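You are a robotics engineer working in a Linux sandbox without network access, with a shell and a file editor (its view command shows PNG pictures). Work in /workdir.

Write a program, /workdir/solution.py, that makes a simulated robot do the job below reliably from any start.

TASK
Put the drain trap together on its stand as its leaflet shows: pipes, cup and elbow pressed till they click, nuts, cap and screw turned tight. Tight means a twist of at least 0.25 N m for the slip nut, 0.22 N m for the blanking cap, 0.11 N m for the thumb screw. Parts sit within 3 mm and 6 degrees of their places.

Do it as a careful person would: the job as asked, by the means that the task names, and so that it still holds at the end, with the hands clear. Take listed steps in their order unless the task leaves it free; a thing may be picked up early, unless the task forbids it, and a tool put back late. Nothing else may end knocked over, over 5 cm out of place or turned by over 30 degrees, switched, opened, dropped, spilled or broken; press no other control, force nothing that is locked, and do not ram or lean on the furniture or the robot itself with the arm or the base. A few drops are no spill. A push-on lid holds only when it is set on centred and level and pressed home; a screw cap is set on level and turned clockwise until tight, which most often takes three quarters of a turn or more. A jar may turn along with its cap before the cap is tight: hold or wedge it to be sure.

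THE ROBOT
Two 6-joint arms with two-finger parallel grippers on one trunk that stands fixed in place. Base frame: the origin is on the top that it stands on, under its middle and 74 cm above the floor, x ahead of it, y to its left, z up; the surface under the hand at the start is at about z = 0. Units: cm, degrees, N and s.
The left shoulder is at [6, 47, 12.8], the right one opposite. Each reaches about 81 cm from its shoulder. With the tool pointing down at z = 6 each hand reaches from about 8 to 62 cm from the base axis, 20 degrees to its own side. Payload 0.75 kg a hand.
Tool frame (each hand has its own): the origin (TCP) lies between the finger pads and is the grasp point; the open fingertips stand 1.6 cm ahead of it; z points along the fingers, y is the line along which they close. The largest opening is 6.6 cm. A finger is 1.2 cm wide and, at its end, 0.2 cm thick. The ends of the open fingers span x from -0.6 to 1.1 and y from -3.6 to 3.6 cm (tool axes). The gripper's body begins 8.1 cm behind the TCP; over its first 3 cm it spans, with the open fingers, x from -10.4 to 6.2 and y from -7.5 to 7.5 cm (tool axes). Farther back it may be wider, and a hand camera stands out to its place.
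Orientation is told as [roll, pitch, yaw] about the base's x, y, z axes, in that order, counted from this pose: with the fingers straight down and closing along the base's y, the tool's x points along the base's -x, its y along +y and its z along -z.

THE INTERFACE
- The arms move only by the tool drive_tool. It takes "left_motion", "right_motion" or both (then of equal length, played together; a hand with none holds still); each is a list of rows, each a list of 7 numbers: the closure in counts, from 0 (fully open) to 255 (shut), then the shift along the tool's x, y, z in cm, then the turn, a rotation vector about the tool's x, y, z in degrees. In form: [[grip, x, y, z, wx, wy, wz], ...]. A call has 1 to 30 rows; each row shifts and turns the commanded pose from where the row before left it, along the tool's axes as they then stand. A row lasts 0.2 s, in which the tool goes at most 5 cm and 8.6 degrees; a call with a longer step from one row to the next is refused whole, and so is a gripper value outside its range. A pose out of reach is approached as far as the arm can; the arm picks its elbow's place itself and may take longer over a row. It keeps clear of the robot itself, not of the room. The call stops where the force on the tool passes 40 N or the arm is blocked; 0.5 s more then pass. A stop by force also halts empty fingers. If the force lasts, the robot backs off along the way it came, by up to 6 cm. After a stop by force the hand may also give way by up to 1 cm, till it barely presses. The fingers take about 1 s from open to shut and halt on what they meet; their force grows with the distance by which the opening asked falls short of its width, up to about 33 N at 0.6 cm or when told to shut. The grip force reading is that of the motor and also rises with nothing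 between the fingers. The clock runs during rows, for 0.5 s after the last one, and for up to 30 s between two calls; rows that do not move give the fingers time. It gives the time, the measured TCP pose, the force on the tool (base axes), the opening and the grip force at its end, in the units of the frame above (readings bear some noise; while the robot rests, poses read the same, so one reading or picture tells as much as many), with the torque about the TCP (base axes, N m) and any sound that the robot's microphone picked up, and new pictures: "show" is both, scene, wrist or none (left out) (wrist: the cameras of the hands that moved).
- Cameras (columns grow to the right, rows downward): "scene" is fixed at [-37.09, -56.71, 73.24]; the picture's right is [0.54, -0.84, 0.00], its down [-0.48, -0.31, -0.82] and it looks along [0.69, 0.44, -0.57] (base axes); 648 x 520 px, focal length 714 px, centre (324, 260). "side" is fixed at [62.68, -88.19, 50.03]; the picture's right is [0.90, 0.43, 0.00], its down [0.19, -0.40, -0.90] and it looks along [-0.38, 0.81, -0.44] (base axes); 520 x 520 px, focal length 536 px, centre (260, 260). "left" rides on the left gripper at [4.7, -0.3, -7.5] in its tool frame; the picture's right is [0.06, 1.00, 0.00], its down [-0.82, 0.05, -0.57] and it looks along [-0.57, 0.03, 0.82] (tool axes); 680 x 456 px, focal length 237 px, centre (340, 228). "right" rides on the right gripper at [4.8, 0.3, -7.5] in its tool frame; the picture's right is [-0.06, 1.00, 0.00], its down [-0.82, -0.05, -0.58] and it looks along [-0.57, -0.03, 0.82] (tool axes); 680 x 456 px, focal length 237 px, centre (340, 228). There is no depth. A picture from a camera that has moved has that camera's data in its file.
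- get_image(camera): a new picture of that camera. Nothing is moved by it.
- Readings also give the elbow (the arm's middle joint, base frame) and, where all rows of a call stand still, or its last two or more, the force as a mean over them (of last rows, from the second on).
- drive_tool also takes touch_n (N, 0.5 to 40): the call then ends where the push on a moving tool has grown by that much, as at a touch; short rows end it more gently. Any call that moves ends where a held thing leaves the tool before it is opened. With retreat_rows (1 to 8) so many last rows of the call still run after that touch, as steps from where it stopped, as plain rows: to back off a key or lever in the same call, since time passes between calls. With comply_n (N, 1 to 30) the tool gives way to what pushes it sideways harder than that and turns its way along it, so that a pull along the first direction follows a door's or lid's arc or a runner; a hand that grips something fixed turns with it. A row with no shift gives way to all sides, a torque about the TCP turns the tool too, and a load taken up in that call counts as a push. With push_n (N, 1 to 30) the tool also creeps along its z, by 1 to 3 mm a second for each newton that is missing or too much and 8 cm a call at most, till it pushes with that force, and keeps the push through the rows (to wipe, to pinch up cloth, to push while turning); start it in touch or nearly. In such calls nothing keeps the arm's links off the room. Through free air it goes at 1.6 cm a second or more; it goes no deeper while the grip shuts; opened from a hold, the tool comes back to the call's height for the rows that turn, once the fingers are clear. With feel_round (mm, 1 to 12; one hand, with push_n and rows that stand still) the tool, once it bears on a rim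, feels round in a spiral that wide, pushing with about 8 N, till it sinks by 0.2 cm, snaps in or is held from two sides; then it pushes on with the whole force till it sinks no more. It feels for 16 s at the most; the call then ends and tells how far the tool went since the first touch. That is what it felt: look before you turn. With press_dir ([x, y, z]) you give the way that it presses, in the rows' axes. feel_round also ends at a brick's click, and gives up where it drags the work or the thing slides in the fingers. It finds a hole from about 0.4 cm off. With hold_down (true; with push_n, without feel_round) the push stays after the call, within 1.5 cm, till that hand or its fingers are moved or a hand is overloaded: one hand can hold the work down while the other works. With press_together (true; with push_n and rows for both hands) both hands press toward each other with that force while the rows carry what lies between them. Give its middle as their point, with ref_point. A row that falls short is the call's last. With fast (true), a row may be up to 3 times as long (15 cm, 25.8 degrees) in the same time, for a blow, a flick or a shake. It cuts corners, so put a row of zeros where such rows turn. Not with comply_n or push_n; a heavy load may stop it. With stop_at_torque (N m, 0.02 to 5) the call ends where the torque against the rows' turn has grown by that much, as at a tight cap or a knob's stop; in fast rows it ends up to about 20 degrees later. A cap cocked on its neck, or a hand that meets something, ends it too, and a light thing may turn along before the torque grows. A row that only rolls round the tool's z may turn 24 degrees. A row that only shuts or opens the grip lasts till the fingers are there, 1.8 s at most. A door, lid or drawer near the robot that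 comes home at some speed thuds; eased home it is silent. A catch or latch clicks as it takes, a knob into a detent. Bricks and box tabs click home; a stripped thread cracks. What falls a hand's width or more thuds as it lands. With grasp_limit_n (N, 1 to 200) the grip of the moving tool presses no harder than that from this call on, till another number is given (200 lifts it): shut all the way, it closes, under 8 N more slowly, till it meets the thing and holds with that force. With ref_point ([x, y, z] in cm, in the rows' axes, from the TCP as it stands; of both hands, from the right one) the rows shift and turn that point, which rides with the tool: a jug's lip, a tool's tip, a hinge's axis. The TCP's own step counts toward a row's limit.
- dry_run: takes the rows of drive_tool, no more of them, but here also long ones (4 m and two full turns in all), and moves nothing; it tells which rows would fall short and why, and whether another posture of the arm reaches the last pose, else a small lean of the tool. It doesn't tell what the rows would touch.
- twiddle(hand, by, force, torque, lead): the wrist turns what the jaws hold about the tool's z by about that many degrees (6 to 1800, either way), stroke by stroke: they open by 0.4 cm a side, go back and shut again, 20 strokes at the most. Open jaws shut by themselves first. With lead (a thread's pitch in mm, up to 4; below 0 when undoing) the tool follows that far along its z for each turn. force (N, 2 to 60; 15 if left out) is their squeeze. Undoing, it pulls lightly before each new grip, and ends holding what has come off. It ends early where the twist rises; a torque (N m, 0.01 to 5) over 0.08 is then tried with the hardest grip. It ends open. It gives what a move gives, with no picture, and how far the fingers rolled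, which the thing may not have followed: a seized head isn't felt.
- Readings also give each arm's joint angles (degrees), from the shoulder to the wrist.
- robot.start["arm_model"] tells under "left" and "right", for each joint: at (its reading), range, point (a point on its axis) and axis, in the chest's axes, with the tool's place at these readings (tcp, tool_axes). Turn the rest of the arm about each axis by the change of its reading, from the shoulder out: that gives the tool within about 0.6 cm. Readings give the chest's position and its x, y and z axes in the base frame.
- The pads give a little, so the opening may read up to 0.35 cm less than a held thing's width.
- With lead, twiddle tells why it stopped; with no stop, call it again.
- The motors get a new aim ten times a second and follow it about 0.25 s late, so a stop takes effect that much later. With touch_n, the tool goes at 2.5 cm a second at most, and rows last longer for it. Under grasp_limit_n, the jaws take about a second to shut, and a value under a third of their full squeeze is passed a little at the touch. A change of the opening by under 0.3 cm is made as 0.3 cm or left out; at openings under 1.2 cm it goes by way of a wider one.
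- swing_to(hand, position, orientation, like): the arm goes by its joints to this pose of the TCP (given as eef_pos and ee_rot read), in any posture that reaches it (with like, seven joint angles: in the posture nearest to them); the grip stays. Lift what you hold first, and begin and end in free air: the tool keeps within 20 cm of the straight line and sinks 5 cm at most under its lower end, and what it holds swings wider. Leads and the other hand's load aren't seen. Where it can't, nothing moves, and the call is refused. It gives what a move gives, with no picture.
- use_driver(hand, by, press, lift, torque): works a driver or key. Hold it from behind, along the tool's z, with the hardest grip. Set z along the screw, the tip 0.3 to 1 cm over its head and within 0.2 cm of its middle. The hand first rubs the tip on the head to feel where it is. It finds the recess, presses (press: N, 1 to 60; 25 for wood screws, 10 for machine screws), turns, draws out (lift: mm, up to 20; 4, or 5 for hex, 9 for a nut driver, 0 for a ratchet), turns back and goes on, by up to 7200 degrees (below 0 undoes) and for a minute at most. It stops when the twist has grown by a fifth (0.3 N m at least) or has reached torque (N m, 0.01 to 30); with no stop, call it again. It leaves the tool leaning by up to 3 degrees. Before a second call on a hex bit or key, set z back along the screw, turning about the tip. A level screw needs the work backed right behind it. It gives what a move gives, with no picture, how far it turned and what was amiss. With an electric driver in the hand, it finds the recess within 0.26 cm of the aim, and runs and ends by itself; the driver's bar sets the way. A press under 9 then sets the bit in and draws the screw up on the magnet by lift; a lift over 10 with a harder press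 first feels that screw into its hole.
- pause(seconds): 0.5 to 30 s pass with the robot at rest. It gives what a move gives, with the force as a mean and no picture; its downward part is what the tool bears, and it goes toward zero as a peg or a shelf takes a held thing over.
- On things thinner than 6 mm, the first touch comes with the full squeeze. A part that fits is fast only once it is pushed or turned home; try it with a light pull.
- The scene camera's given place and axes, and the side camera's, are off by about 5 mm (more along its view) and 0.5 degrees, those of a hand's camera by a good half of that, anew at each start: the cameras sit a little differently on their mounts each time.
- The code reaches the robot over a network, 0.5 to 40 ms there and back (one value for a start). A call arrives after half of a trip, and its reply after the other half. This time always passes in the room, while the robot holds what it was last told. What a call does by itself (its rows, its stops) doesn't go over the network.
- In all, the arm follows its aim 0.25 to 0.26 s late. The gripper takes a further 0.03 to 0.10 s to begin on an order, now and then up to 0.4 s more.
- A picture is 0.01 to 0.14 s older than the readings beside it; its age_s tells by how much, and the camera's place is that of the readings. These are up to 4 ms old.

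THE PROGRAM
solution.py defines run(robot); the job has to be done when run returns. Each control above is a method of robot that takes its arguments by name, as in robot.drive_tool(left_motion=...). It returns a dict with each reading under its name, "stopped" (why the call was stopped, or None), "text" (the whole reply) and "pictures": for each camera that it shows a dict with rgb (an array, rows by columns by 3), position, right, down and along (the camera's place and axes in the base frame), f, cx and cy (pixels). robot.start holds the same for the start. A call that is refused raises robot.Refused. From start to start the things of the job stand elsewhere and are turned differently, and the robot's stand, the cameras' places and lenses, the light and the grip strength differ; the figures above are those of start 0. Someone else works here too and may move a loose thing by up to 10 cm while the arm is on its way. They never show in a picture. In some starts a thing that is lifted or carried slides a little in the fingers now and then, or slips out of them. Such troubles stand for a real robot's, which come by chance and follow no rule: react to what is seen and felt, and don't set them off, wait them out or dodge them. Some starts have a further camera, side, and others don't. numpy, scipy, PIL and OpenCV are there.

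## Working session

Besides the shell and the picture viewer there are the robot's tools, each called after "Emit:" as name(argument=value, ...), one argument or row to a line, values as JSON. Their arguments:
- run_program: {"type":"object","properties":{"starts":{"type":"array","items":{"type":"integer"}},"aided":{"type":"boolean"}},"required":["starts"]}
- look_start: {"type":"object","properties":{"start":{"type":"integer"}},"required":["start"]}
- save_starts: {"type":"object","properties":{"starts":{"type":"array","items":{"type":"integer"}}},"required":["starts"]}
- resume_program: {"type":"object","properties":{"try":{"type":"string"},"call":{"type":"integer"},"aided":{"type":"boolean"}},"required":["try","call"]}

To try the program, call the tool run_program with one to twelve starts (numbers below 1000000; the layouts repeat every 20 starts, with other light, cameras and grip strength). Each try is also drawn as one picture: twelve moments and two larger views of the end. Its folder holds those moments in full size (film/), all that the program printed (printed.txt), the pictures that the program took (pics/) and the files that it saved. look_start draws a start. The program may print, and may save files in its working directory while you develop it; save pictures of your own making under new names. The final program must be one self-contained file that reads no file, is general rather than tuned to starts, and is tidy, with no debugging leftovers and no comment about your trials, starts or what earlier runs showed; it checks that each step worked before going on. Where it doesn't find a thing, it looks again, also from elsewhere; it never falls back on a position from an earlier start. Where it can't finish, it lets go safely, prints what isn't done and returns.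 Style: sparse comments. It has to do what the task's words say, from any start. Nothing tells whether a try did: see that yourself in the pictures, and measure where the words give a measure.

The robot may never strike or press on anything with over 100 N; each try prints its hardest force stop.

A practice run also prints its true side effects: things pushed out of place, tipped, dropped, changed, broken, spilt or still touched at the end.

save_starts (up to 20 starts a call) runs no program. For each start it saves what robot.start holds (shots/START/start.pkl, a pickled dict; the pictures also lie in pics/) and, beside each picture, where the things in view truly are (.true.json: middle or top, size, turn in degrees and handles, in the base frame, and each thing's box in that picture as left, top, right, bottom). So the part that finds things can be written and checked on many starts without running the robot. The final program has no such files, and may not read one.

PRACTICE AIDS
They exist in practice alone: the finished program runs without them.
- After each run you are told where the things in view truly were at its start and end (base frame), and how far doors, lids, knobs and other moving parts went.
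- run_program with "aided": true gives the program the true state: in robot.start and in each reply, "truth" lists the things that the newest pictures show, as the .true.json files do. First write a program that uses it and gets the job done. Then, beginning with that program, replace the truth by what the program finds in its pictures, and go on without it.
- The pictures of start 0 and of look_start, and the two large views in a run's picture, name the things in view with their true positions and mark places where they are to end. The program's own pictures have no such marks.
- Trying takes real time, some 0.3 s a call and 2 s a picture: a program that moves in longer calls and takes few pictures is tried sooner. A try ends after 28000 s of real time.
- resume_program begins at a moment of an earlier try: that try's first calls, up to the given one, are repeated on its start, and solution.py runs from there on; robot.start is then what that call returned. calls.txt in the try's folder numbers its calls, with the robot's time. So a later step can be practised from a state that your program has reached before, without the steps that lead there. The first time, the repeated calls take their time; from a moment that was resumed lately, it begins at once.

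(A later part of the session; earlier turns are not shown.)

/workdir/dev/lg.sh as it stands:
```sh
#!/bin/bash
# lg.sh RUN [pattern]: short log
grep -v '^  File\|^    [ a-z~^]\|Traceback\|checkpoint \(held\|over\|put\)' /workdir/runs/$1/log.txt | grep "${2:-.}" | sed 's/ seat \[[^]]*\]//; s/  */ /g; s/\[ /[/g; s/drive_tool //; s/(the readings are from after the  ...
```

```bash
cd /workdir; for s in 13 16 17; do echo == $s; dev/lg.sh 038_start$s 'TRUE\|heard:\|TROUBLE\|down\|set \|felt\|feel\|slid\|step done' 210 | awk '/step done pipe seal/{c++} c>=2&&!/step done/{print} /step done slip nut/{d++} d>=2{exit}' | grep -v "TRUE found" | head -48; done
```

```text
== 13
#461 TRUE held slip nut [16.5 22.9 6.1] tilt 1 yaw -2.00 believed [16.49 22.76 6.27] tilt 1
#472 down 7.24 [-0.02 -0.09 7.33] [8.1 -15.31 4.14]
#473 down 6.64 [0.05 -0.06 6.84] [7.56 -14.52 3.91]
#474 down 6.03 [0.12 -0.06 6. ] [-0.64 0.75 1.2 ]
#475 down 5.42 [-0.03 -0.14 5.14] [1.82 -3.08 1.08]
#476 down 4.81 [0.04 -0.07 5. ] [6.39 -12.43 2.34]
 #477 t753 : heard: pop
#477 down 4.21 [0.18 -0.08 4.91] [4.6 -7.33 13.68]
 #478 t754 {'push_n': 8, 'feel_round': 3}: the left tool went since the first touch: [-0.05, 0.0, -0.02] | stopped in row 6 (left hand): it sank and bears again, or is held from two sides
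#480 set 1.29 0.14 1.39
#480 TRUE TROUBLE the slip nut does not go in slip nut [-0.2 1.3 15.7] tilt 3 yaw -121.00 believed [0.12 1.06 15.73] tilt 1
 #504 t799 : heard: snap
#505 TRUE !home long pipe [-0.4 1.3 13. ] tilt 0 yaw -41.00 believed [-0.02 1.06 13.05] tilt 0
#517 TRUE held slip nut [10.8 10.6 6.1] tilt 1 yaw -109.00 believed [10.79 10.4 6.22] tilt 1
#529 down 7.08 [-0.04 -0.08 7.21] [7.41 -14.69 3.53]
#530 down 6.38 [0.13 -0.06 6.37] [7.71 -14.31 3.13]
#531 down 5.69 [0.14 -0.02 5.69] [8.19 -13.84 3.19]
#532 down 4.99 [0.05 -0.05 5.35] [6.48 -12.12 3.66]
#533 down 4.30 [0.11 -0.07 4.93] [-2.38 6.24 5.19]
 #534 t844 {'push_n': 8, 'feel_round': 3}: the left tool went since the first touch: [0.03, -0.03, -0.11] | heard: pop | stopped in row 6 (left hand): it sank and bears again, or is held from two sides
#536 set 1.20 0.17 1.13
#536 TRUE TROUBLE the slip nut does not go in slip nut [-0.2 1.2 15.7] tilt 1 yaw -120.00 believed [0.14 1.02 15.63] tilt 1
 #561 t888 : heard: snap
#562 TRUE !home long pipe [-0.4 1.3 13. ] tilt 0 yaw -40.00 believed [-0.12 1.2 13.05] tilt 0
#575 TRUE held slip nut [11.8 19.2 6.3] tilt 0 yaw 171.00 believed [11.86 19.06 6.26] tilt 2
#586 down 7.28 [0.02 -0.01 7.06] [7.19 -13.23 3.47]
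#587 down 6.67 [0.01 0.06 6.45] [7.62 -14.21 3.47]
#588 down 6.05 [0.07 -0.01 5.83] [8.16 -14.83 3.25]
#589 down 5.44 [-0. -0.01 5.12] [7.87 -14.31 3.04]
#590 down 4.83 [0.07 0.02 4.95] [6.82 -12.82 3.08]
#591 down 4.21 [0.11 -0. 4.86] [6.69 -12.97 6.04]
 #592 t946 {'push_n': 8, 'feel_round': 3}: the left tool went since the first touch: [0.03, -0.02, -0.11] | stopped in row 12 (left hand): it sank and bears again, or is held from two sides
#594 set 1.09 0.21 3.33
#594 TRUE TROUBLE the slip nut does not go in slip nut [-0.2 1.2 15.6] tilt 6 yaw 61.00 believed [0.17 1.04 15.52] tilt 3
#622 TRUE held slip nut [11.5 18.3 6.2] tilt 0 yaw -39.00 believed [11.51 18.25 6.33] tilt 1
#642 down 7.40 [0.01 0.09 7.13] [8.12 -14.51 3.83]
#643 down 6.76 [0.03 0.07 6.74] [3.4 -5.75 2.73]
#644 down 6.13 [-0.05 -0. 5.9 ] [8.24 -14.14 3.18]
#645 down 5.50 [0.04 0.05 5.21] [7.64 -14.49 2.81]
#646 down 4.87 [0.06 0.1 4.57] [7.52 -13.79 2.71]
#647 down 4.23 [0.04 0.03 4.45] [6.72 -13.51 4.24]
#648 down 3.60 [-0.03 0.03 3.4 ] [6.3 -11.12 2.38]
#649 set -0.26 0.07 0.10
#650 TRUE !down slip nut [-0.4 1.3 14.2] tilt 1 yaw 1.00 believed [0. 1.14 14.17] tilt 0
#654 TRUE put slip nut [-0.4 1.3 11.8] tilt 0 yaw 0.00 believed [-0.01 1.03 11.86] tilt 0
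#654 TRUE step slip nut [-0.4 1.3 11.8] tilt 0 yaw 0.00 believed [-0.01 1.03 11.86] tilt 0
#666 TRUE held slip nut [1.2 -35.6 6.1] tilt 13 yaw -30.00 believed [1.37 -35.74 6.28] tilt 14
#674 down 5.28 [-0.04 -0.02 5.29] [3.5 3.56 3.09]
== 16
#459 TRUE held slip nut [10. 35.7 6.2] tilt 13 yaw 92.00 believed [10.21 35.59 6.36] tilt 14
#473 down 7.40 [-0.07 0.04 7.2 ] [7.9 -16.03 5.01]
#474 down 6.76 [-0.01 0.07 6.62] [7.58 -16.17 4.46]
#475 down 6.13 [0.01 0.11 6.05] [7.94 -15.19 4.33]
#476 down 5.50 [-0.11 0.05 5.36] [7.9 -14.89 4.08]
#477 down 4.87 [-0.01 0.02 5.23] [6.18 -13.58 4.22]
#478 down 4.23 [0.03 -0.01 5.19] [6.44 -13.7 7.27]
 #479 t777 {'push_n': 8, 'feel_round': 3}: the left tool went since the first touch: [0.0, 0.1, -0.15] | heard: pop | stopped in row 12 (left hand): it sank and bears again, or is held from two sides
 #480 t778 swing_to : heard: snap
#481 set 1.50 0.10 3.19
#481 TRUE TROUBLE the slip nut does not go in slip nut [-0.1 1.1 15.8] tilt 6 yaw -57.00 believed [0.03 1.03 15.94] tilt 3
#485 TRUE held slip nut [-0.1 1.1 25.1] tilt 10 yaw -57.00 believed [0.07 1.11 25.29] tilt 8
#497 down 6.75 [-0.06 0.19 6.6 ] [1.36 -3.14 3.93]
#498 down 6.12 [0.12 -0.07 6.44] [-2. 4.4 -0.22]
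#499 down 5.49 [0.03 0.04 5.45] [7.77 -14.93 4.1 ]
#500 down 4.86 [0.03 -0.02 5.11] [8.24 -15.88 5.18]
#501 down 4.23 [0.04 -0.04 5.06] [7.79 -14.65 7.04]
 #502 t807 {'push_n': 8, 'feel_round': 3}: the left tool went since the first touch: [-0.02, -0.01, 0.14] | heard: pop | stopped in row 12 (left hand): it sank and bears again, or is held from two sides
#504 set 1.61 0.15 2.95
#504 TRUE TROUBLE the slip nut does not go in slip nut [-0.1 1. 15.9] tilt 2 yaw -57.00 believed [0.02 0.97 16.04] tilt 3
 #532 t857 : heard: snap
#533 TRUE !home long pipe [-0.1 1.2 13. ] tilt 0 yaw -100.00 believed [0.01 1.14 13.05] tilt 0
#540 TRUE TROUBLE the slip nut does not lie as it did slip nut unknown [8.9 25.1 1.9] [1.4 -34.7 1.7] 
#647 TRUE held slip nut [7.6 27. 6.5] tilt 0 yaw 33.00 believed [7.73 26.98 6.54] tilt 1
#660 down 6.96 [0.07 -0.02 6.86] [6. -14.54 3.24]
#661 down 6.29 [0.04 0.01 6.16] [6.17 -13.79 3.16]
#662 down 5.62 [0.03 -0.03 5.51] [6.46 -13.04 2.39]
#663 down 4.94 [-0.01 -0.05 5.12] [6.49 -13.26 3.87]
#664 down 4.27 [0.08 -0.19 4.76] [1.73 -3.72 5.86]
 #665 t1113 : heard: pop
#665 down 3.60 [0.1 -0.19 4.52] [1.14 -4.65 14.3 ]
 #666 t1121 {'push_n': 8, 'feel_round': 3}: the left tool went since the first touch: [0.06, -0.03, -3.35] | stopped in row 12 (left hand): it sank and bears again, or is held from two sides
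#668 slid [0.09 -0.03 0.28] [-1.6 4.8 -0.6]
#668 set -2.60 0.43 6.08
#669 TRUE !down slip nut [-0.1 1. 12. ] tilt 9 yaw 102.00 believed [0.27 0.86 11.84] tilt 6
#673 TRUE put slip nut [-0.1 1.2 11.8] tilt 0 yaw 99.00 believed [0.05 1.05 11.73] tilt 0
#673 TRUE step slip nut [-0.1 1.2 11.8] tilt 0 yaw 99.00 believed [0.05 1.05 11.73] tilt 0
 #689 t1156 : heard: snap
#690 TRUE !home long pipe [-0.2 1.1 13. ] tilt 0 yaw -96.00 believed [-0.01 1.04 13.05] tilt 0
#703 TRUE held slip nut [1.3 -34.7 6.4] tilt 19 yaw 0.00 believed [1.4 -34.84 6.46] tilt 20
#714 down 5.09 [0.02 0.03 4.95] [1.57 1.18 3.4 ]
#715 down 4.39 [0.04 0.01 4.3 ] [1.21 0.97 3.08]
#716 down 3.69 [0.03 0.03 3.69] [1.67 0.42 3.72]
#717 down 3.00 [0.11 0.12 3.15] [3.3 2.48 8.43]
#718 down 2.30 [0.18 0.18 2.81] [3.73 3.18 17.31]
#719 down 1.60 [0.18 0.18 2.78] [2.8 1.71 22.6 ]
 #720 t1205 {'push_n': 8, 'feel_round': 3}: the right tool went since the first touch: [0.02, 0.01, -0.06] | stopped in row 12 (right hand): it sank and bears again, or is held from two sides
#722 set 1.11 0.22 0.97
== 17
#479 TRUE held slip nut [0.5 35.4 6.3] tilt 15 yaw -64.00 believed [0.51 35.42 6.33] tilt 16
#491 down 6.99 [-0.06 0.01 6.99] [7.79 -16.22 4.67]
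#492 down 6.31 [-0.02 -0.09 6.37] [7.46 -15.31 4.18]
#493 down 5.63 [0. -0. 5.62] [7.13 -15.67 4.02]
#494 down 4.96 [0.12 0.1 5.12] [6.96 -13.94 3.56]
#495 down 4.28 [0. -0.04 4.55] [6.71 -14.15 3.31]
#496 down 3.60 [-0.04 0.02 3.74] [7.25 -14.7 2.81]
#497 set 0.08 0.04 0.26
#498 TRUE !down slip nut [0. 1.1 14.5] tilt 1 yaw 156.00 believed [0.04 1.06 14.51] tilt 0
#502 TRUE put slip nut [0. 1.1 11.8] tilt 0 yaw 157.00 believed [0.02 1.03 11.93] tilt 0
#502 TRUE step slip nut [0. 1.1 11.8] tilt 0 yaw 157.00 believed [0.02 1.03 11.93] tilt 0
#513 TRUE held slip nut [5. -28. 6.4] tilt 0 yaw -90.00 believed [5. -28.02 6.55] tilt 1
#525 down 5.08 [0.15 0.06 5.16] [4.05 5.03 2.4 ]
#526 down 4.39 [0.14 0.05 4.31] [0.64 0.85 3.28]
#527 down 3.69 [0.1 0.16 3.68] [0.82 1.47 3.15]
#528 down 2.99 [0.08 0.14 3.11] [0.71 1.17 6.53]
 #529 t804 : heard: pop
#529 down 2.30 [0.15 0.19 2.98] [-1. 0.51 19.16]
 #530 t810 {'push_n': 8, 'feel_round': 3}: the right tool went since the first touch: [-0.01, 0.0, -0.05] | heard: snap | stopped in row 12 (right hand): it sank and bears again, or is held from two sides
#532 set 1.30 0.29 1.87
#532 TRUE TROUBLE the slip nut does not go in slip nut [0.2 -7.3 13.7] tilt 1 yaw -105.00 believed [0.17 -7.27 13.74] tilt 2
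#536 TRUE held slip nut [0.2 -7.3 21. ] tilt 1 yaw -105.00 believed [0.25 -7.29 21.03] tilt 2
#545 down 5.23 [0.06 -0.02 5.22] [0.2 1.44 3.34]
#546 down 4.62 [0.07 -0. 4.53] [-0.71 -1.1 2.08]
#547 down 4.02 [0.09 0.05 4.06] [1.11 0.44 3.27]
#548 down 3.41 [0.1 0.08 3.48] [0.09 1.16 4.49]
#549 down 2.81 [0.1 0.13 3.05] [2.2 2.18 14.07]
#550 down 2.20 [0.1 0.13 3.02] [1.47 1.71 19.63]
 #551 t840 {'push_n': 8, 'feel_round': 3}: the right tool went since the first touch: [-0.02, -0.05, -0.02] | heard: pop | stopped in row 12 (right hand): it sank and bears again, or is held from two sides
#553 set 1.39 0.16 0.58
#553 TRUE TROUBLE the slip nut does not go in slip nut [0.1 -7.4 13.7] tilt 1 yaw -105.00 believed [0.13 -7.37 13.83] tilt 1
 #556 t843 : heard: snap
#557 TRUE held slip nut [0.2 -7.3 20.9] tilt 1 yaw -105.00 believed [0.22 -7.31 21.09] tilt 1
#568 down 5.06 [-0.01 0.07 5.11] [0.68 0.97 3.52]
#569 down 4.37 [0. 0.1 4.45] [0.82 1.5 2.94]
#570 down 3.68 [0.07 0.07 3.87] [1.13 1.43 2.92]
#571 down 2.98 [0.06 0.07 3.19] [0.56 1.07 5.1 ]
#572 down 2.29 [0.13 0.16 3.03] [0.23 0.25 16.55]
 #573 t869 {'push_n': 8, 'feel_round': 3}: the right tool went since the first touch: [-0.01, -0.04, 0.0] | heard: pop | stopped in row 12 (right hand): it sank and bears again, or is held from two sides
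#575 set 1.38 0.20 1.06
#575 TRUE TROUBLE the slip nut does not go in slip nut [0.2 -7.3 13.8] tilt 1 yaw -105.00 believed [0.14 -7.33 13.82] tilt 1
 #604 t916 : heard: snap
#605 TRUE !home short pipe [0. -7.4 12. ] tilt 0 yaw -120.00 believed [-0.03 -7.48 12.05] tilt 0
 #606 t918 : heard: pop
#627 TRUE !home long pipe [0. 1.1 13. ] tilt 0 yaw 45.00 believed [-0.05 1.01 13.05] tilt 0
#638 TRUE held slip nut [11.1 -6.8 6.2] tilt 1 yaw 162.00 believed [11.11 -6.87 6.25] tilt 1
#646 down 5.25 [0.03 0.03 5.2 ] [0.61 1.61 3.63]
#647 down 4.64 [-0.01 0.02 4.65] [1.03 0.73 3.27]
```

```bash
cd /workdir; for s in 0 2 3 5 7 13 14 15 16 17 18; do echo "== $s $(grep -c 'nut does not go in' runs/038_start$s/log.txt)"; dev/lg.sh 038_start$s 'TRUE put pipe seal\|TRUE step long\|TRUE step short' 210 | cut -d' ' -f4-; done; dev/lg.sh 038_start2 'TROUBLE\|step done\|heard' 200 | head -50
```

```text
== 0 1
long pipe [0. 1. 13.] tilt 0 yaw -103.00 believed [0. 1.07 13.05] tilt 0
short pipe [0. -7.5 12. ] tilt 0 yaw -45.00 believed [0. -7.46 12.05] tilt 0
pipe seal [-0.2 1.2 15.5] tilt 21 yaw -17.00 believed [-0.01 1.06 15.56] tilt 6
pipe seal [0. -7.1 14.4] tilt 30 yaw 179.00 believed [0.06 -7.34 14.37] tilt 22
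== 2 0
long pipe [0.7 0.8 13. ] tilt 0 yaw 78.00 believed [0. 1.07 13.05] tilt 0
short pipe [1.2 -7.7 12. ] tilt 180 yaw 18.00 believed [0. -7.46 12.05] tilt 0
== 3 1
long pipe [0. 1. 13.] tilt 0 yaw 60.00 believed [0. 1.07 13.05] tilt 0
short pipe [0. -7.5 12. ] tilt 0 yaw 120.00 believed [0. -7.46 12.05] tilt 0
pipe seal [-0.2 1.2 15.7] tilt 20 yaw -13.00 believed [-0.06 1.02 15.69] tilt 18
pipe seal [0. -7.4 13.6] tilt 23 yaw 180.00 believed [0.05 -7.37 13.6 ] tilt 24
== 5 0
long pipe [0. 1. 13.] tilt 0 yaw 0.00 believed [0. 1.07 13.05] tilt 0
short pipe [0. -7.5 12. ] tilt 0 yaw -16.00 believed [0. -7.46 12.05] tilt 0
pipe seal [-0.2 1.1 15.7] tilt 20 yaw 81.00 believed [-0.05 1.08 15.8 ] tilt 25
pipe seal [0. -7.5 13.6] tilt 15 yaw 150.00 believed [0.09 -7.45 13.85] tilt 5
== 7 1
long pipe [0. 1. 13.] tilt 0 yaw -96.00 believed [0. 1.07 13.05] tilt 0
short pipe [0. -7.5 12. ] tilt 0 yaw -75.00 believed [0. -7.46 12.05] tilt 0
pipe seal [-0.2 1.1 15.6] tilt 19 yaw -18.00 believed [-0. 1.03 15.67] tilt 6
pipe seal [-0.1 -7.4 13.7] tilt 20 yaw 160.00 believed [-0.04 -7.56 13.79] tilt 15
== 13 3
long pipe [0. 1. 13.] tilt 0 yaw -45.00 believed [0. 1.07 13.05] tilt 0
short pipe [0. -7.5 12. ] tilt 0 yaw -74.00 believed [0. -7.46 12.05] tilt 0
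pipe seal [-0.5 1.3 15.7] tilt 21 yaw -2.00 believed [-0.08 1.06 15.75] tilt 18
pipe seal [-0.3 -7.3 13.5] tilt 22 yaw 135.00 believed [-0.04 -7.57 13.75] tilt 14
== 14 0
long pipe [0. 1. 13.] tilt 0 yaw -48.00 believed [0. 1.07 13.05] tilt 0
short pipe [0. -7.5 12. ] tilt 0 yaw -1.00 believed [0. -7.46 12.05] tilt 0
pipe seal [0. 1.2 11.2] tilt 0 yaw -18.00 believed [0.1 1.13 11.23] tilt 1
pipe seal [-0.1 -7.4 13.8] tilt 18 yaw -102.00 believed [-0.02 -7.52 13.91] tilt 12
== 15 0
long pipe [0. 1. 13.] tilt 0 yaw 30.00 believed [0. 1.07 13.05] tilt 0
short pipe [0. -7.5 12. ] tilt 0 yaw 42.00 believed [0. -7.46 12.05] tilt 0
pipe seal [-0.3 1.3 15.5] tilt 21 yaw 0.00 believed [-0.03 1.23 15.86] tilt 10
pipe seal [-0.2 -7.4 13.5] tilt 23 yaw 137.00 believed [-0.09 -7.58 13.72] tilt 24
== 16 3
long pipe [0. 1. 13.] tilt 0 yaw -105.00 believed [0. 1.07 13.05] tilt 0
short pipe [0. -7.5 12. ] tilt 0 yaw 33.00 believed [0. -7.46 12.05] tilt 0
pipe seal [-0.2 1.3 15.8] tilt 21 yaw 0.00 believed [-0.05 1.24 15.77] tilt 8
pipe seal [-0.2 -7.4 13.7] tilt 20 yaw 133.00 believed [-0.1 -7.56 13.93] tilt 22
== 17 3
long pipe [0. 1. 13.] tilt 0 yaw 46.00 believed [0. 1.07 13.05] tilt 0
short pipe [0. -7.5 12. ] tilt 0 yaw -120.00 believed [0. -7.46 12.05] tilt 0
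pipe seal [0. 1.1 11.2] tilt 0 yaw -12.00 believed [0.06 1.04 11.24] tilt 0
pipe seal [0. -7.5 13.7] tilt 21 yaw 139.00 believed [-0.07 -7.59 13.82] tilt 12
== 18 1
long pipe [0. 1. 13.] tilt 0 yaw -93.00 believed [0. 1.07 13.05] tilt 0
short pipe [0. -7.5 12. ] tilt 0 yaw 92.00 believed [0. -7.46 12.05] tilt 0
pipe seal [-0.4 1.3 11.2] tilt 0 yaw 29.00 believed [-0.01 1.07 11.19] tilt 2
pipe seal [-0.3 -7.3 13.7] tilt 21 yaw 107.00 believed [0.01 -7.52 13.87] tilt 21
== step done branch washer at t 229 cpu 61
#142 TRUE TROUBLE the hand is held off the long pipe long pipe [-8.2 12.9 8.6] tilt 83 yaw 12.00 believed [-8.18 12.95 8.89] tilt 81
 #177 t353 : heard: snap
== step done long pipe at t 358 cpu 71
#186 TRUE TROUBLE the short pipe does not lie as it did short pipe unknown [10.2 -23.2 2.5] 
#358 TRUE TROUBLE the short pipe does not sit in its place short pipe unknown [8.8 -11.4 2.8] 
#473 TRUE TROUBLE the short pipe does not lie as it did short pipe [8.8 -11.4 2.8] tilt 82 yaw -115.00 believed [8.81 -11.41 2.9 ] tilt 84
#484 TRUE TROUBLE the short pipe does not lie as it did short pipe [8.8 -11.4 2.8] tilt 82 yaw -115.00 believed [7.46 -11.7 2.88] tilt 82
== step done short pipe at t 1310 cpu 241
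#700 TRUE TROUBLE the blanking cap does not lie as it did blanking cap unknown [19.7 2.2 1.4] 
#849 TRUE TROUBLE the blanking cap does not sit in its place blanking cap unknown [5. 13.1 2.4] 
#962 TRUE TROUBLE the blanking cap does not go in blanking cap [-0.1 8.1 11.4] tilt 146 yaw 90.00 believed [-0.55 8.39 10.85] tilt 2
#1011 TRUE TROUBLE the blanking cap does not go in blanking cap [-0.1 8.2 10.8] tilt 180 yaw -176.00 believed [-0.39 8.62 10.29] tilt 15
 #1133 t2076 : heard: pop
 #1135 t2078 : heard: snap
#1142 TRUE TROUBLE the blanking cap does not come down tight blanking cap unknown [-10.4 1. 1.8] 
```

```bash
cd /workdir; sed -n '/^SURVEYS/,$p' src/i_find.py; dev/lg.sh 038_start10 'TRUE\|TROUBLE\|heard\|grab\|hold\|options' 200 | grep -v found | head -20
```

```text
SURVEYS = ([(4, 8), (17, 8), (17, 22), (4, 22), (4, 36), (17, 36)], [(-10, 8), (-10, 22), (-6, 38), (10, 44), (22, 29), (10, 15)])


def family(part):
    return part.colour if part.colour in VIVID else "plain"


def tints(rgb, wood=(1, 0, 0)):
    """Warmth, greenness and brightness of colours, against those of the wooden board."""
    r, g, b = np.moveaxis(np.log(rgb + 6.0), -1, 0)
    return (r - b) / wood[0], g - (r + b) / 2 - wood[1], (r + g + b) / 3 - wood[2]


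def likeness(view, uv, colour):
    warm, green, _ = tints(view.look_up(view.rgb, uv), view.wood)
    if colour == "brass":
        return np.clip((warm - 1.25) / 0.4, 0, 1) * np.clip(green / 0.08, 0, 1)
    if colour == "red":
        return np.clip(-green / 0.1 - 2, 0, 1)
    if colour == "blue":
        return np.clip(-2 * warm - 0.6, 0, 1)
    return np.clip((0.75 - warm) / 0.3, 0, 1) * np.clip(2 * warm + 2, 0, 1)


def shows(view, P, solids):
    """Which of the points the picture shows, past the fingers and these solids."""
    uv, depth = view.project(P)
    seen = (view.look_up(view.free, uv) > 0) & (depth > 3)
    seen[seen] = cast(solids + view.hidden_by, view.eye, P[seen] - view.eye) > 1
    return seen


def best_views(views, point, solids):
    """The pictures that show a place whole, the nearest first."""
    P = point + np.array([(3 * math.cos(a), 3 * math.sin(a), 0.5) for a in range(6)] + [(0, 0, 0.5), (0, 0, 2.5)])
    ranked = [(norm(view.eye - point) * (1 + 2.5 * (1 - shows(view, P, solids).mean())), k) for k, view in enumerate(views) if shows(view, P[6:7], solids)[0]]
    return [views[k] for _, k in sorted(ranked)]


def spots(views, colour, solids, on_wood=True):
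    """Places (strength, point) where the pictures agree on something of that colour."""
    found = []
    for height, least in ((0.3, 0.08), (1.0, 0.08)) if colour in VIVID else ((0.4, 0.2), (1.5, 0.2), (3.7, 0.17)):
        P = np.dstack([GRID, ground(GRID) + height]).reshape(-1, 3)
        votes, weights = np.zeros(len(P)), np.full(len(P), 0.15)
        for view in views:
            far = np.linalg.norm(P - view.eye, axis=1)
            k = np.flatnonzero(far < 60)
            k = k[shows(view, P[k], solids)]
            if on_wood:
                k = k[(P[k, 0] > -12) & np.isinf(cast([s for s in solids if s[0] not in (BOARD, TABLE, LEAFLETS)], view.eye, P[k] - view.eye))]
                k = k[view.on_level(view.project(P[k])[0], 0)[:, 0] < 26]
            weights[k] += (20 / np.maximum(far[k], 20)) ** 2
            votes[k] += (20 / np.maximum(far[k], 20)) ** 2 * likeness(view, view.project(P[k])[0], colour)
        share = ((votes / weights) ** 2).reshape(GRID.shape[:2])
        blobs = cv2.GaussianBlur(share, (0, 0), 4.2 if height < 3 else 3)
        peaks = (blobs == cv2.dilate(blobs, np.ones((9, 9)))) & (blobs > least * (1 if height < 3 else 1.3))
        found += list(zip(blobs[peaks], P[peaks.ravel()]))
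    kept = []
    for strength, P in sorted(found, key=lambda spot: -spot[0]):
        if all(norm((P - other)[:2]) > 1.5 for _, other in kept):
            kept.append((strength, P))
    return kept


def postures(part):
    """The ways in which a part may be turned where it lies."""
    tilts = {"long pipe": (0, 78, 90, 102, 180), "short pipe": (0, 75, 90, 105, 180), "thumb screw": (72, 90, 108, 180),
             "waste cup": (0, 16, 32, 52, 70, 88, 106, 124, 164, 180), "outlet elbow": (74, 90, 106),
             "strainer dome": (0, 16, 74, 90, 106, 180)}.get(part.name, (0, 15, 30) if part.half < 0.4 else (0, 16, 32, 48, 90, 164, 180))
    rolls = [(tilt, roll) for tilt in tilts for roll in ((-90, 90) if len(part.spins) == 1 else (0,))]
    if len(part.spins) == 1:
        rolls += [(90, roll) for roll in (-110, -70, 70, 110, 180)] + [(0.1, 0), (50, 0)]
    found = []
    for tilt, roll in rolls:
        count = 24 if len(part.spins) == 1 else max(1, round(24 * math.sin(tilt * DEG)))
        found += list(turns(2, np.arange(count) * 2 * math.pi / count) @ turns(1, tilt * DEG) @ turns(2, roll * DEG))
    return found


def resting(part, R, xy):
    """The height of a part's middle when it rests, turned by R, at each place xy."""
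    skin = part.skin @ R.T
    skin = skin[skin[:, 2] < skin[:, 2].min() + 2.2]
    return (ground(np.asarray(xy)[..., None, :] + skin[:, :2]) - skin[:, 2]).max(-1)


def upright_spin(part, T):
    """The same pose, spun about the part's axis so that its y is level."""
    if len(part.spins) == 1 or abs(T[2, 2]) > 0.9995:
        return T
    return T @ pose(R=turns(2, math.atan2(T[2, 1], T[2, 0])))


def wobble(part, T):
    """How far a pose is from one in which the part could rest."""
    xy, centre = np.array([(0, 0), (0.35, 0), (-0.35, 0), (0, 0.35), (0, -0.35)]), apply(T, part.balance)
    rises = []
    for lean in [np.zeros(3)] + [np.array([math.cos(a), math.sin(a), 0]) * 11 * DEG for a in np.arange(8) * math.pi / 4]:
        L = twist(np.r_[0, 0, 0, lean], centre) @ T
        rises.append(resting(part, L[:3, :3], L[:2, 3] + xy) - L[2, 3])
    return float((np.maximum(rises[0] - np.min(rises, 0) - 0.02, 0) * 6 + np.maximum(np.abs(rises[0]) - 0.3, 0)).min())


def oddness(part, T):
    """What speaks against a pose before any picture is seen."""
    return 4 * min(wobble(part, T), 1) + 3 * (T[2, 2] < -0.7 and part.kind != "push")


def slots(T, view):
    """The evidence of the band of slots round the dome."""
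    out = turns(2, np.arange(48) * math.pi / 24)[:, :, 0] @ T[:3, :3].T
    X = apply(T, (0, 0, 0.4)) + 1.45 * out
    X = X[((view.eye - X) * out).sum(1) > 0.1 * norm(view.eye - X[0])]
    if len(X) < 6:
        return 0.0
    uv, n, _ = view.lines(X, np.tile(T[:3, 2], (len(X), 1)), X[0])
    return 14 * (view.peaks(uv, n, 3)[1][:, 0].mean() - 0.35)


def evidence(part, fit, view, scene):
    """How much of a picture's edges and colours the part explains in this pose."""
    T = fit.T
    (u, v), depth = view.project(T[:3, 3])
    scale = view.f * norm(T[:3, 3] - view.eye) / max(depth, 2) ** 2
    steps = np.arange(-part.size - 0.8, part.size + 0.8, 0.2) * scale
    uv = np.stack(np.meshgrid(u + steps, v + steps), -1)
    rays = view.rays(uv).reshape(-1, 3)
    near = cast(part.solids(T), view.eye, rays).reshape(uv.shape[:2])
    others = cast([solid for solid in scene if solid[0] not in WOOD] + view.hidden_by, view.eye, rays).reshape(near.shape)
    clear = (view.look_up(view.free, uv) > 0) & (others >= near - 0.5)
    inside, body = np.isfinite(near) & clear, np.isfinite(near).astype(np.uint8)
    rim = (cv2.dilate(body, np.ones((7, 7))) > cv2.dilate(body, np.ones((3, 3)))) & clear
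    if inside.sum() < 8:
        return 0.0
    low, high = BRIGHTNESS.get(part.colour, (-9, 9))
    bright = np.median(tints(view.look_up(view.rgb, uv[inside]), view.wood)[2])
    like = np.minimum(likeness(view, uv, part.colour) + 0.3 * (part.colour == "metal") * inside, 1)
    filled = np.where(np.isinf(others) | (part.colour in VIVID), like - 0.6, np.minimum(like - 0.6, 0.1))[inside].sum()
    area = 0.04 * (1.6 * filled - 0.6 * like[rim].sum() - 2 * inside.sum() * max(low - bright, bright - high, 0))
    chance = 0.2 + 0.15 * np.isfinite(others[inside]).mean()
    if part.name == "strainer dome":
        area += slots(T, view)
    return area * (2.5 if part.colour in VIVID else 1) + (fit.score - chance) * fit.count * 3 * max(depth, 6) / view.f


def guesses(part, view, xy):
    """Rough poses of a part near xy that suit a picture, the best first."""
    grid = np.stack(np.meshgrid(*[np.arange(-6, 7) * 0.28] * 2), -1).reshape(-1, 2) + xy
    ranked, maps = [], view.maps()
    for R in postures(part):
        places = np.c_[grid, resting(part, R, grid)]
        T = pose(places[len(places) // 2], R)
        X, tangent, w = view.edges(part.solids(T), (), 5.0)
        if len(X):
            uv, n, G = view.lines(X, tangent, T[:3, 3])
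            way = np.rint(np.arctan2(n[:, 1], n[:, 0]) * 8 / math.pi).astype(int) % 8
            ij = ((uv[:, :, None] + G[:, :, :3] @ (places - T[:3, 3]).T) / 2 + 0.5).astype(int)
            value = w @ (maps[way[:, None], np.clip(ij[:, 1], 0, maps.shape[1] - 1), np.clip(ij[:, 0], 0, maps.shape[2] - 1)] - 0.15)
            ranked.append((value.max(), pose(places[np.argmax(value)], R)))
    ranked.sort(key=lambda entry: -entry[0])
    ranked = ranked[:30] + [entry for entry in ranked[30:] if entry[1][2, 2] > 0.999]
    return [T for _, T in sorted(ranked, key=lambda entry: -entry[0] * (1 - 0.1 * oddness(part, entry[1])))]


def alike(part, A, B, times=1):
    turn = apart(A, B)[1] if len(part.spins) == 1 else angle(A[:3, 2], B[:3, 2])
    return apart(A, B)[0] < 0.25 * times and turn < 5 * DEG * times


def locate(part, views, starts, scene):
    """The pose, among those near the given ones, that the pictures bear out best; the first picture is the nearest."""
    edges_of, fits = edges_for(part.shapes, [solid for solid in scene if solid[0] not in (BOARD, TABLE, LEAFLETS)]), []
    for T in starts:
        fit = refine(views[:1], edges_of, T, spread((0.3, 0.3, 0.15), 5 if abs(T[2, 2]) < 0.999 else (1, 1, 5)), reach=4)
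        if not any(alike(part, fit.T, other.T) for other in fits):
            fit.merit = evidence(part, fit, views[0], scene) - oddness(part, fit.T)
            fits.append(fit)
    fits = sorted(fits, key=lambda fit: -fit.merit)[:4]
    for fit in fits:
        if fit.merit > max(fits[0].merit - 10, 0):
            for view in views[1:]:
                fit.merit += 0.6 * evidence(part, refine([view], edges_of, fit.T, spread(0.35, 2), reach=5), view, scene)
    return max(fits, key=lambda fit: fit.merit, default=None)


def assign(parts, table, depth=4):
    """Total merit and the fit for each part (or None), such that no two of them fill the same room."""
    merit = np.array([[fit.merit if fit else 0.0 for fit in row] + [2.0] * len(parts) for row in table])
    chosen = [(i, j) for i, j in zip(*linear_sum_assignment(-merit)) if j < len(table[i]) and table[i][j]]
    for (i, j), (k, n) in itertools.combinations(chosen, 2):
        A, B = table[i][j].T, table[k][n].T
        if apart(A, B)[0] < 1.2 or (parts[i].shapes[0].distance(apply(inv(table[i][j].T @ parts[i].shapes[0].at) @ B, parts[k].skin)) < 0).mean() > 0.15:
            options = []
            for a, b in sorted(((i, j), (k, n)), key=lambda cell: merit[cell])[:1 + (depth > 0)]:
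                fewer = [[None if fit is table[a][b] else fit for fit in row] for row in table]
                options.append(assign(parts, fewer, depth - 1))
            return max(options, key=lambda option: option[0])
    fits = dict(chosen)
    return sum(merit[cell] - 2 for cell in chosen), [table[i][fits[i]] if i in fits else None for i in range(len(parts))]


class Finder(Cell):
    def prepare(self, view):
        """Readies a picture for the search for parts, by blanking the edges that the furniture explains."""
        view.wood = view.arm.wood
        X = view.edges(place([BOARD, PLATE, LEAFLETS], np.eye(4)), SCREENS, 1.0)[0]
        view.ignored = np.rint(view.project(X)[0])
        view.lighten()
        return view

    def scenery(self):
        return LANDMARKS + SCREENS + ROOM + [solid for part in self.parts if part.placed for solid in part.solids()]

    def sweep(self, places):
        """Pictures of the places from well above, and the colour of the board in them."""
        views = []
        for x, y in places:
            try:
                views.append(self.sight(np.array([x, y, 1.5]), 22, (36, 48), more=UNSEEN, arms=[self.arms[int(y < 0)]]))
                views[-1].lighten()
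            except Trouble:
                continue
        board = np.stack(np.meshgrid(np.arange(6, 17), np.arange(-32, 33), [BOARD_TOP + 0.05]), -1).reshape(-1, 3)
        for arm in self.arms:
            own = [view for view in views if view.arm is arm]
            if arm.wood is None and own:
                colours = [view.look_up(view.rgb, view.project(board[shows(view, board, SCREENS + LANDMARKS)])[0]) for view in own]
                arm.wood = np.median(tints(np.concatenate(colours)), 1)
        return [self.prepare(view) for view in views]

    def survey(self):
        """Finds all the parts that are not yet on the trap."""
        loose = [part for part in self.parts if not part.placed and all(arm.held is not part for arm in self.arms)]
        kinds, scene, views, columns, examined = {part.name: part for part in loose}, self.scenery(), [], [], []
        for part in loose:
            part.T = None
        self.landmarks, self.host = LANDMARKS, None
        for places in SURVEYS:
            views += self.sweep([(x, y * arm.side) for arm in self.arms for x, y in places])
            for name, T in PEGGED:
                near = best_views(views, T[:3, 3], scene)[:2]
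                if name in kinds and near:
                    columns.append({name: locate(kinds[name], near, [T], [solid for solid in scene if solid[0] not in PEGS])})
                    columns[-1][name].merit += oddness(kinds[name], columns[-1][name].T)
                    if columns[-1][name].merit > 8:
                        examined.append((family(kinds[name]), T[:3, 3], kinds[name].radius + 0.6))
                    note("pegged", name, columns[-1][name].merit)
            found = [(colour, P) for colour in {family(part) for part in loose if part.T is None} for _, P in spots(views, colour, scene)]
            for colour, P in sorted(found, key=lambda spot: spot[1][1]):
                if any(colour == other and norm((P - Q)[:2]) < radius for other, Q, radius in examined):
                    continue
                examined.append((colour, P, 1.2))
                try:
                    views.append(self.prepare(self.sight(P, 14, more=UNSEEN)))
                except Trouble:
                    pass
                near = best_views(views, P, scene)[:3]
                if near:
                    columns.append({name: locate(part, near, guesses(part, near[0], P[:2])[:8], scene) for name, part in kinds.items() if family(part) == colour})
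                    for view in views:
                        view.lighten()
                    note("spot", P, near[0], {name: round(fit.merit, 1) for name, fit in columns[-1].items() if fit and fit.merit > 3})
            for part, fit in zip(loose, assign(loose, [[column.get(part.name) for column in columns] for part in loose])[1]):
                part.T = fit.T if fit else None
                note("found", part.name, fit.merit if fit else 0, part)
            if all(part.T is not None for part in loose):
                break
#80 grab 0.09 2.44 2.54 F 0.0 7.4
#82 hold right branch washer sure 0.00 score 0.54 n90 [0.06 -0. -0.12] [-0. -0.2 -0. ] wide 0.54
#82 options inf 9.02 3.71
#84 hold right branch washer sure 0.58 score 0.49 n90 [0.01 -0. 0.02] [0. -0.4 0. ] wide 0.50
#99 grab 0.28 2.99 2.54 F 4.4 0.1
#100 TRUE TROUBLE the branch washer has slipped out of the fingers branch washer unknown [-13.7 -6.6 0.2] 
```

```bash
cd /workdir; dev/lg.sh 038_start2 'TRUE\|heard\|grab\|options\|confirm\|slid\|swung\|pressed\|stopped\|spy\|set ' 200 | grep -v 'found \(bra\|pipe\|slip\|was\|out\|thu\|str\)' | awk '{n=substr($1,2)+0} n>=170' | head -110 | cut -c1-170
```

```text
#176 pressed 15 [-0.01 -0.06 -0.22] [0. 0.2 -0. ] [4.3 3.9 8.7] 1
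 #177 t353 : heard: snap
#177 pressed 19 [0.05 -0.07 -0.34] [0.1 0.3 -0.2] [7.4 6.6 13.2] 0
#179 TRUE !down long pipe [0.7 0.8 13. ] tilt 0 yaw 78.00 believed [0.1 0.99 12.87] tilt 0
#183 spy right long pipe sure 0.53 score 0.47 n184 9.99 [-0.04 0.02 0.05] 0.50
#183 TRUE put long pipe [0.7 0.8 13. ] tilt 0 yaw 78.00 believed [-0.04 1.09 13.1 ] tilt 0
#183 TRUE step long pipe [0.7 0.8 13. ] tilt 0 yaw 78.00 believed [0. 1.07 13.05] tilt 0
#186 confirm -22.21 -19.60
#186 TRUE TROUBLE the short pipe does not lie as it did short pipe unknown [10.2 -23.2 2.5] 
#281 TRUE found short pipe 42 short pipe [16.7 -21.7 2.4] tilt 90 yaw -11.00 believed [10.09 -23.24 2.66] tilt 89
#281 TRUE found blanking cap 11 blanking cap [19.7 2.2 1.4] tilt 16 yaw -158.00 believed [19.7 2.2 1.46] tilt 16
#287 confirm 22.81 22.02
#289 confirm 20.98 19.72
#291 grab 0.12 2.99 3.20 F 0.1 32.6
#293 options inf 4.26 inf
#307 grab 0.06 2.99 3.20 F 33.0 33.5
#311 options inf 2.18 inf
#320 grab 0.11 3.07 3.20 F 33.1 32.4
#324 options 0.16 4.26 inf
#324 TRUE held short pipe [10.3 7.3 9.6] tilt 86 yaw -107.00 believed [10.06 7.65 9.79] tilt 86
#343 pressed 15 [0.02 -0.02 -0.01] [0.3 0.2 -0.3] [6.7 6.5 12.3] 1
#344 pressed 19 [0.02 -0.02 -0.01] [0.3 0.2 -0.4] [7.2 7.9 15.7] 1
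#345 pressed 23 [0.08 -0.06 -0.06] [0.4 0.2 -0.5] [8.4 7.5 18. ] 1
#346 pressed 27 [0.24 -0.15 -0.23] [0.5 0.1 -0.7] [13. 12. 21.8] 1
#347 pressed 31 [0.27 -0.18 -0.35] [0.5 0.1 -0.7] [12. 7.8 20.7] 1
#349 TRUE !down short pipe [1.7 -8. 13.6] tilt 19 yaw -89.00 believed [0.91 -7.7 13.19] tilt 1
#353 spy right short pipe sure 0.48 score 0.34 n142 0.77 [-0.39 0.21 0.03] 8.27
#355 spy right short pipe sure 0.54 score 0.15 n191 -9.37 [-0.03 -0.04 -0.49] 3.07
#358 spy right short pipe sure 0.51 score 0.16 n201 -8.30 [0.15 -0.1 0.14] 6.65
#358 TRUE TROUBLE the short pipe does not sit in its place short pipe unknown [8.8 -11.4 2.8] 
#365 spy right long pipe sure 0.56 score 0.55 n182 17.04 [0.07 -0.05 -0.05] 3.20
#377 pressed 15 [-0.03 0.02 -0.19] [0.1 0.3 -0. ] [2.7 1.5 10.2] 1
#378 pressed 19 [-0.06 0.01 -0.49] [0.1 0.6 -0. ] [5.1 6.6 15.9] 1
#379 pressed 23 [-0.06 -0. -0.5 ] [0.6 0.6 -0.2] [7.8 9.1 25.2] 1
#380 pressed 27 [-0.06 -0.01 -0.5 ] [0.7 0.6 -0.2] [9. 9.2 29.7] 1
#381 pressed 31 [-0.06 -0.02 -0.48] [0.9 0.7 -0.3] [4.6 1.5 23.4] 1
#382 TRUE !home long pipe [0.7 0.8 13. ] tilt 0 yaw 78.00 believed [0.07 1.02 13.05] tilt 0
#385 spy right long pipe sure 0.57 score 0.58 n160 11.69 [0.06 -0.02 -0.47] 3.29
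#470 TRUE found short pipe 30 short pipe [16.7 -21.7 2.4] tilt 90 yaw -11.00 believed [7.52 -11.58 2.97] tilt 86
#470 TRUE found blanking cap 15 blanking cap [19.7 2.2 1.4] tilt 16 yaw -158.00 believed [19.7 2.27 1.45] tilt 16
#473 confirm 23.17 19.29
#473 TRUE TROUBLE the short pipe does not lie as it did short pipe [8.8 -11.4 2.8] tilt 82 yaw -115.00 believed [8.81 -11.41 2.9 ] tilt 84
#479 spy right branch washer sure 0.49 score 0.50 n86 6.86 [-0.02 0.03 -0.12] 3.91
#481 spy right long pipe sure 0.60 score 0.54 n195 8.85 [0.01 -0. -0.12] 0.42
#484 confirm 16.02 16.01
#484 TRUE TROUBLE the short pipe does not lie as it did short pipe [8.8 -11.4 2.8] tilt 82 yaw -115.00 believed [7.46 -11.7 2.88] tilt 82
#570 TRUE found short pipe 25 short pipe [16.7 -21.7 2.4] tilt 90 yaw -11.00 believed [8.6 -11.34 2.76] tilt 94
#570 TRUE found blanking cap 15 blanking cap [19.7 2.2 1.4] tilt 16 yaw -158.00 believed [19.69 2.28 1.47] tilt 15
#573 confirm 16.36 12.75
#575 confirm 13.24 13.21
#580 grab 0.08 2.99 3.20 F 0.2 33.2
#582 swung [13.14 9.01 7.44 9.85 9.7 11.07 11.1 11.12 9.41 6.09 3.41] score 0.32 n144 [0.05 0. -0.1 ] [0.4 -0.8 -0.7]
#582 options inf 4.26 inf
#584 swung [9.42 2.95 7.15 6.97 7.45 6.78 6.79 7.58 5.94 1.4 0.26] score 0.30 n151 [0.03 -0.03 0.02] [-0.3 -4. 0.4]
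#597 grab 0.33 2.99 3.20 F 32.2 32.7
#602 options inf 2.18 inf
#613 grab 0.11 3.04 3.20 F 33.0 32.3
#618 options 0.77 4.26 inf
#618 TRUE held short pipe [9.9 11.3 9.8] tilt 89 yaw -160.00 believed [10.01 11.32 9.97] tilt 92
#622 swung [10.59 0.91 2.17 -1.5 -3.76 8.58 7.35 8.01 1.89 7.57 1.39] score 0.31 n166 [0.05 -0.02 -0.02] [0.1 0.6 0. ]
#631 pressed 15 [-0.01 0. -0. ] [-0. 0. -0.] [0.8 2.2 12.4] 1
#632 pressed 19 [-0.01 -0.01 -0. ] [-0. -0.1 -0. ] [3.5 6.7 21. ] 1
#633 pressed 23 [-0.02 -0. -0. ] [-0.1 -0.3 -0. ] [0.7 4.4 20.1] 1
#634 pressed 27 [-0.02 -0.01 -0. ] [-0.2 -0.3 0.1] [2.9 7.2 24.7] 1
#635 pressed 31 [0.02 -0.05 -0.12] [-0.2 -0.5 0.1] [5.6 11.1 29.3] 1
#637 TRUE !down short pipe [1.2 -7.8 12.2] tilt 178 yaw 19.00 believed [0.03 -7.45 12.33] tilt 0
#641 spy right short pipe sure 0.51 score 0.36 n199 3.83 [-0.18 0.13 0.46] 0.57
#641 TRUE put short pipe [1.2 -7.7 12. ] tilt 180 yaw 18.00 believed [-0.18 -7.33 12.51] tilt 1
#650 pressed 15 [-0.03 -0.03 -0.13] [-0. -0. -0.] [4.2 3.9 10.7] 1
#651 pressed 19 [-0.13 -0.03 -0.31] [0.1 0.5 -0.1] [3.5 1.9 11.7] 1
#652 pressed 23 [-0.31 -0.06 -0.98] [-0.3 1. -0.1] [3.4 3.5 12. ] 1
#653 TRUE !home short pipe [1.2 -7.7 12. ] tilt 180 yaw 18.00 believed [-0.18 -7.33 12.05] tilt 0
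#656 spy right short pipe sure 0.52 score 0.26 n178 2.63 [0.07 0.08 0.08] 4.49
#658 spy right short pipe sure 0.55 score 0.35 n200 3.96 [0.04 -0.02 0.05] 1.18
#658 TRUE step short pipe [1.2 -7.7 12. ] tilt 180 yaw 18.00 believed [0. -7.46 12.05] tilt 0
#660 spy right short pipe sure 0.43 score 0.30 n205 7.21 [0.04 0.01 0.02] 0.27
#669 pressed 15 [-0.02 -0.01 -0.06] [0.2 0.3 -0.2] [3.2 2.7 13.6] 1
#670 pressed 19 [-0.14 -0. -0.25] [0.3 0.5 -0.2] [3.9 2.5 13.9] 1
#671 pressed 23 [-0.29 -0.1 -0.91] [0.1 1.1 -0.3] [4.3 2.3 12.2] 1
#672 TRUE !home short pipe [1.2 -7.7 12. ] tilt 180 yaw 18.00 believed [0.04 -7.45 12.05] tilt 0
#675 spy right short pipe sure 0.45 score 0.30 n181 3.15 [0.09 -0.03 0. ] 3.67
#678 spy right short pipe sure 0.45 score 0.34 n197 7.75 [0.02 -0. -0.03] 1.04
#680 spy right long pipe sure 0.51 score 0.48 n150 13.48 [0.03 -0.01 -0.09] 1.87
#689 pressed 15 [-0.09 -0.02 -0.23] [-0. 0.4 0.1] [4.7 3.6 10.2] 1
#690 pressed 19 [-0.08 -0.06 -0.37] [-0. 0.5 -0. ] [5.3 6.9 19.9] 1
#691 pressed 23 [-0.08 -0.07 -0.37] [0.2 0.6 -0. ] [6.6 7.6 24.4] 1
#692 pressed 27 [-0.08 -0.07 -0.37] [0.2 0.6 -0. ] [6.2 5.5 26.1] 1
#693 pressed 31 [-0.08 -0.08 -0.37] [0.3 0.6 -0. ] [7.5 10.7 34.4] 1
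#694 TRUE !home long pipe [0.7 0.8 13. ] tilt 0 yaw 78.00 believed [0.03 1.06 13.05] tilt 0
#697 spy right long pipe sure 0.49 score 0.54 n163 12.34 [0.06 0.01 -0.25] 2.06
#700 confirm -1.89 -1.83
#700 TRUE TROUBLE the blanking cap does not lie as it did blanking cap unknown [19.7 2.2 1.4] 
#769 TRUE found blanking cap 12 blanking cap [19.7 2.2 1.4] tilt 16 yaw -158.00 believed [19.71 2.22 1.46] tilt 16
#773 confirm 3.28 3.28
#777 confirm 2.75 2.59
#782 grab 0.40 3.38 3.50 F 33.2 0.1
#784 options inf 4.43 3.68
#794 confirm 16.02 16.11
#796 confirm 14.16 13.93
#801 grab 0.18 3.38 3.50 F 33.3 0.0
#803 options inf 3.27 inf
#813 grab 0.03 3.38 3.50 F 33.1 32.1
#817 options 1.22 5.09 inf
#817 TRUE held blanking cap [7.5 13. 7.8] tilt 69 yaw 60.00 believed [7.42 13.38 7.99] tilt 69
#840 set 0.34 0.06 0.26
#841 TRUE !down blanking cap [0.4 8.2 10.6] tilt 1 yaw 166.00 believed [0.06 8.59 10.61] tilt 0
#845 spy right blanking cap sure 0.51 score 0.25 n114 -5.41 [0.24 -0.34 -0.14] 1.41
#847 spy right blanking cap sure 0.46 score 0.23 n110 -16.27 [-0.48 -0.36 -0.5 ] 3.49
#849 spy right blanking cap sure 0.46 score 0.27 n128 -4.51 [0.23 -0.15 1.45] 2.86
#849 TRUE TROUBLE the blanking cap does not sit in its place blanking cap unknown [5. 13.1 2.4] 
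```

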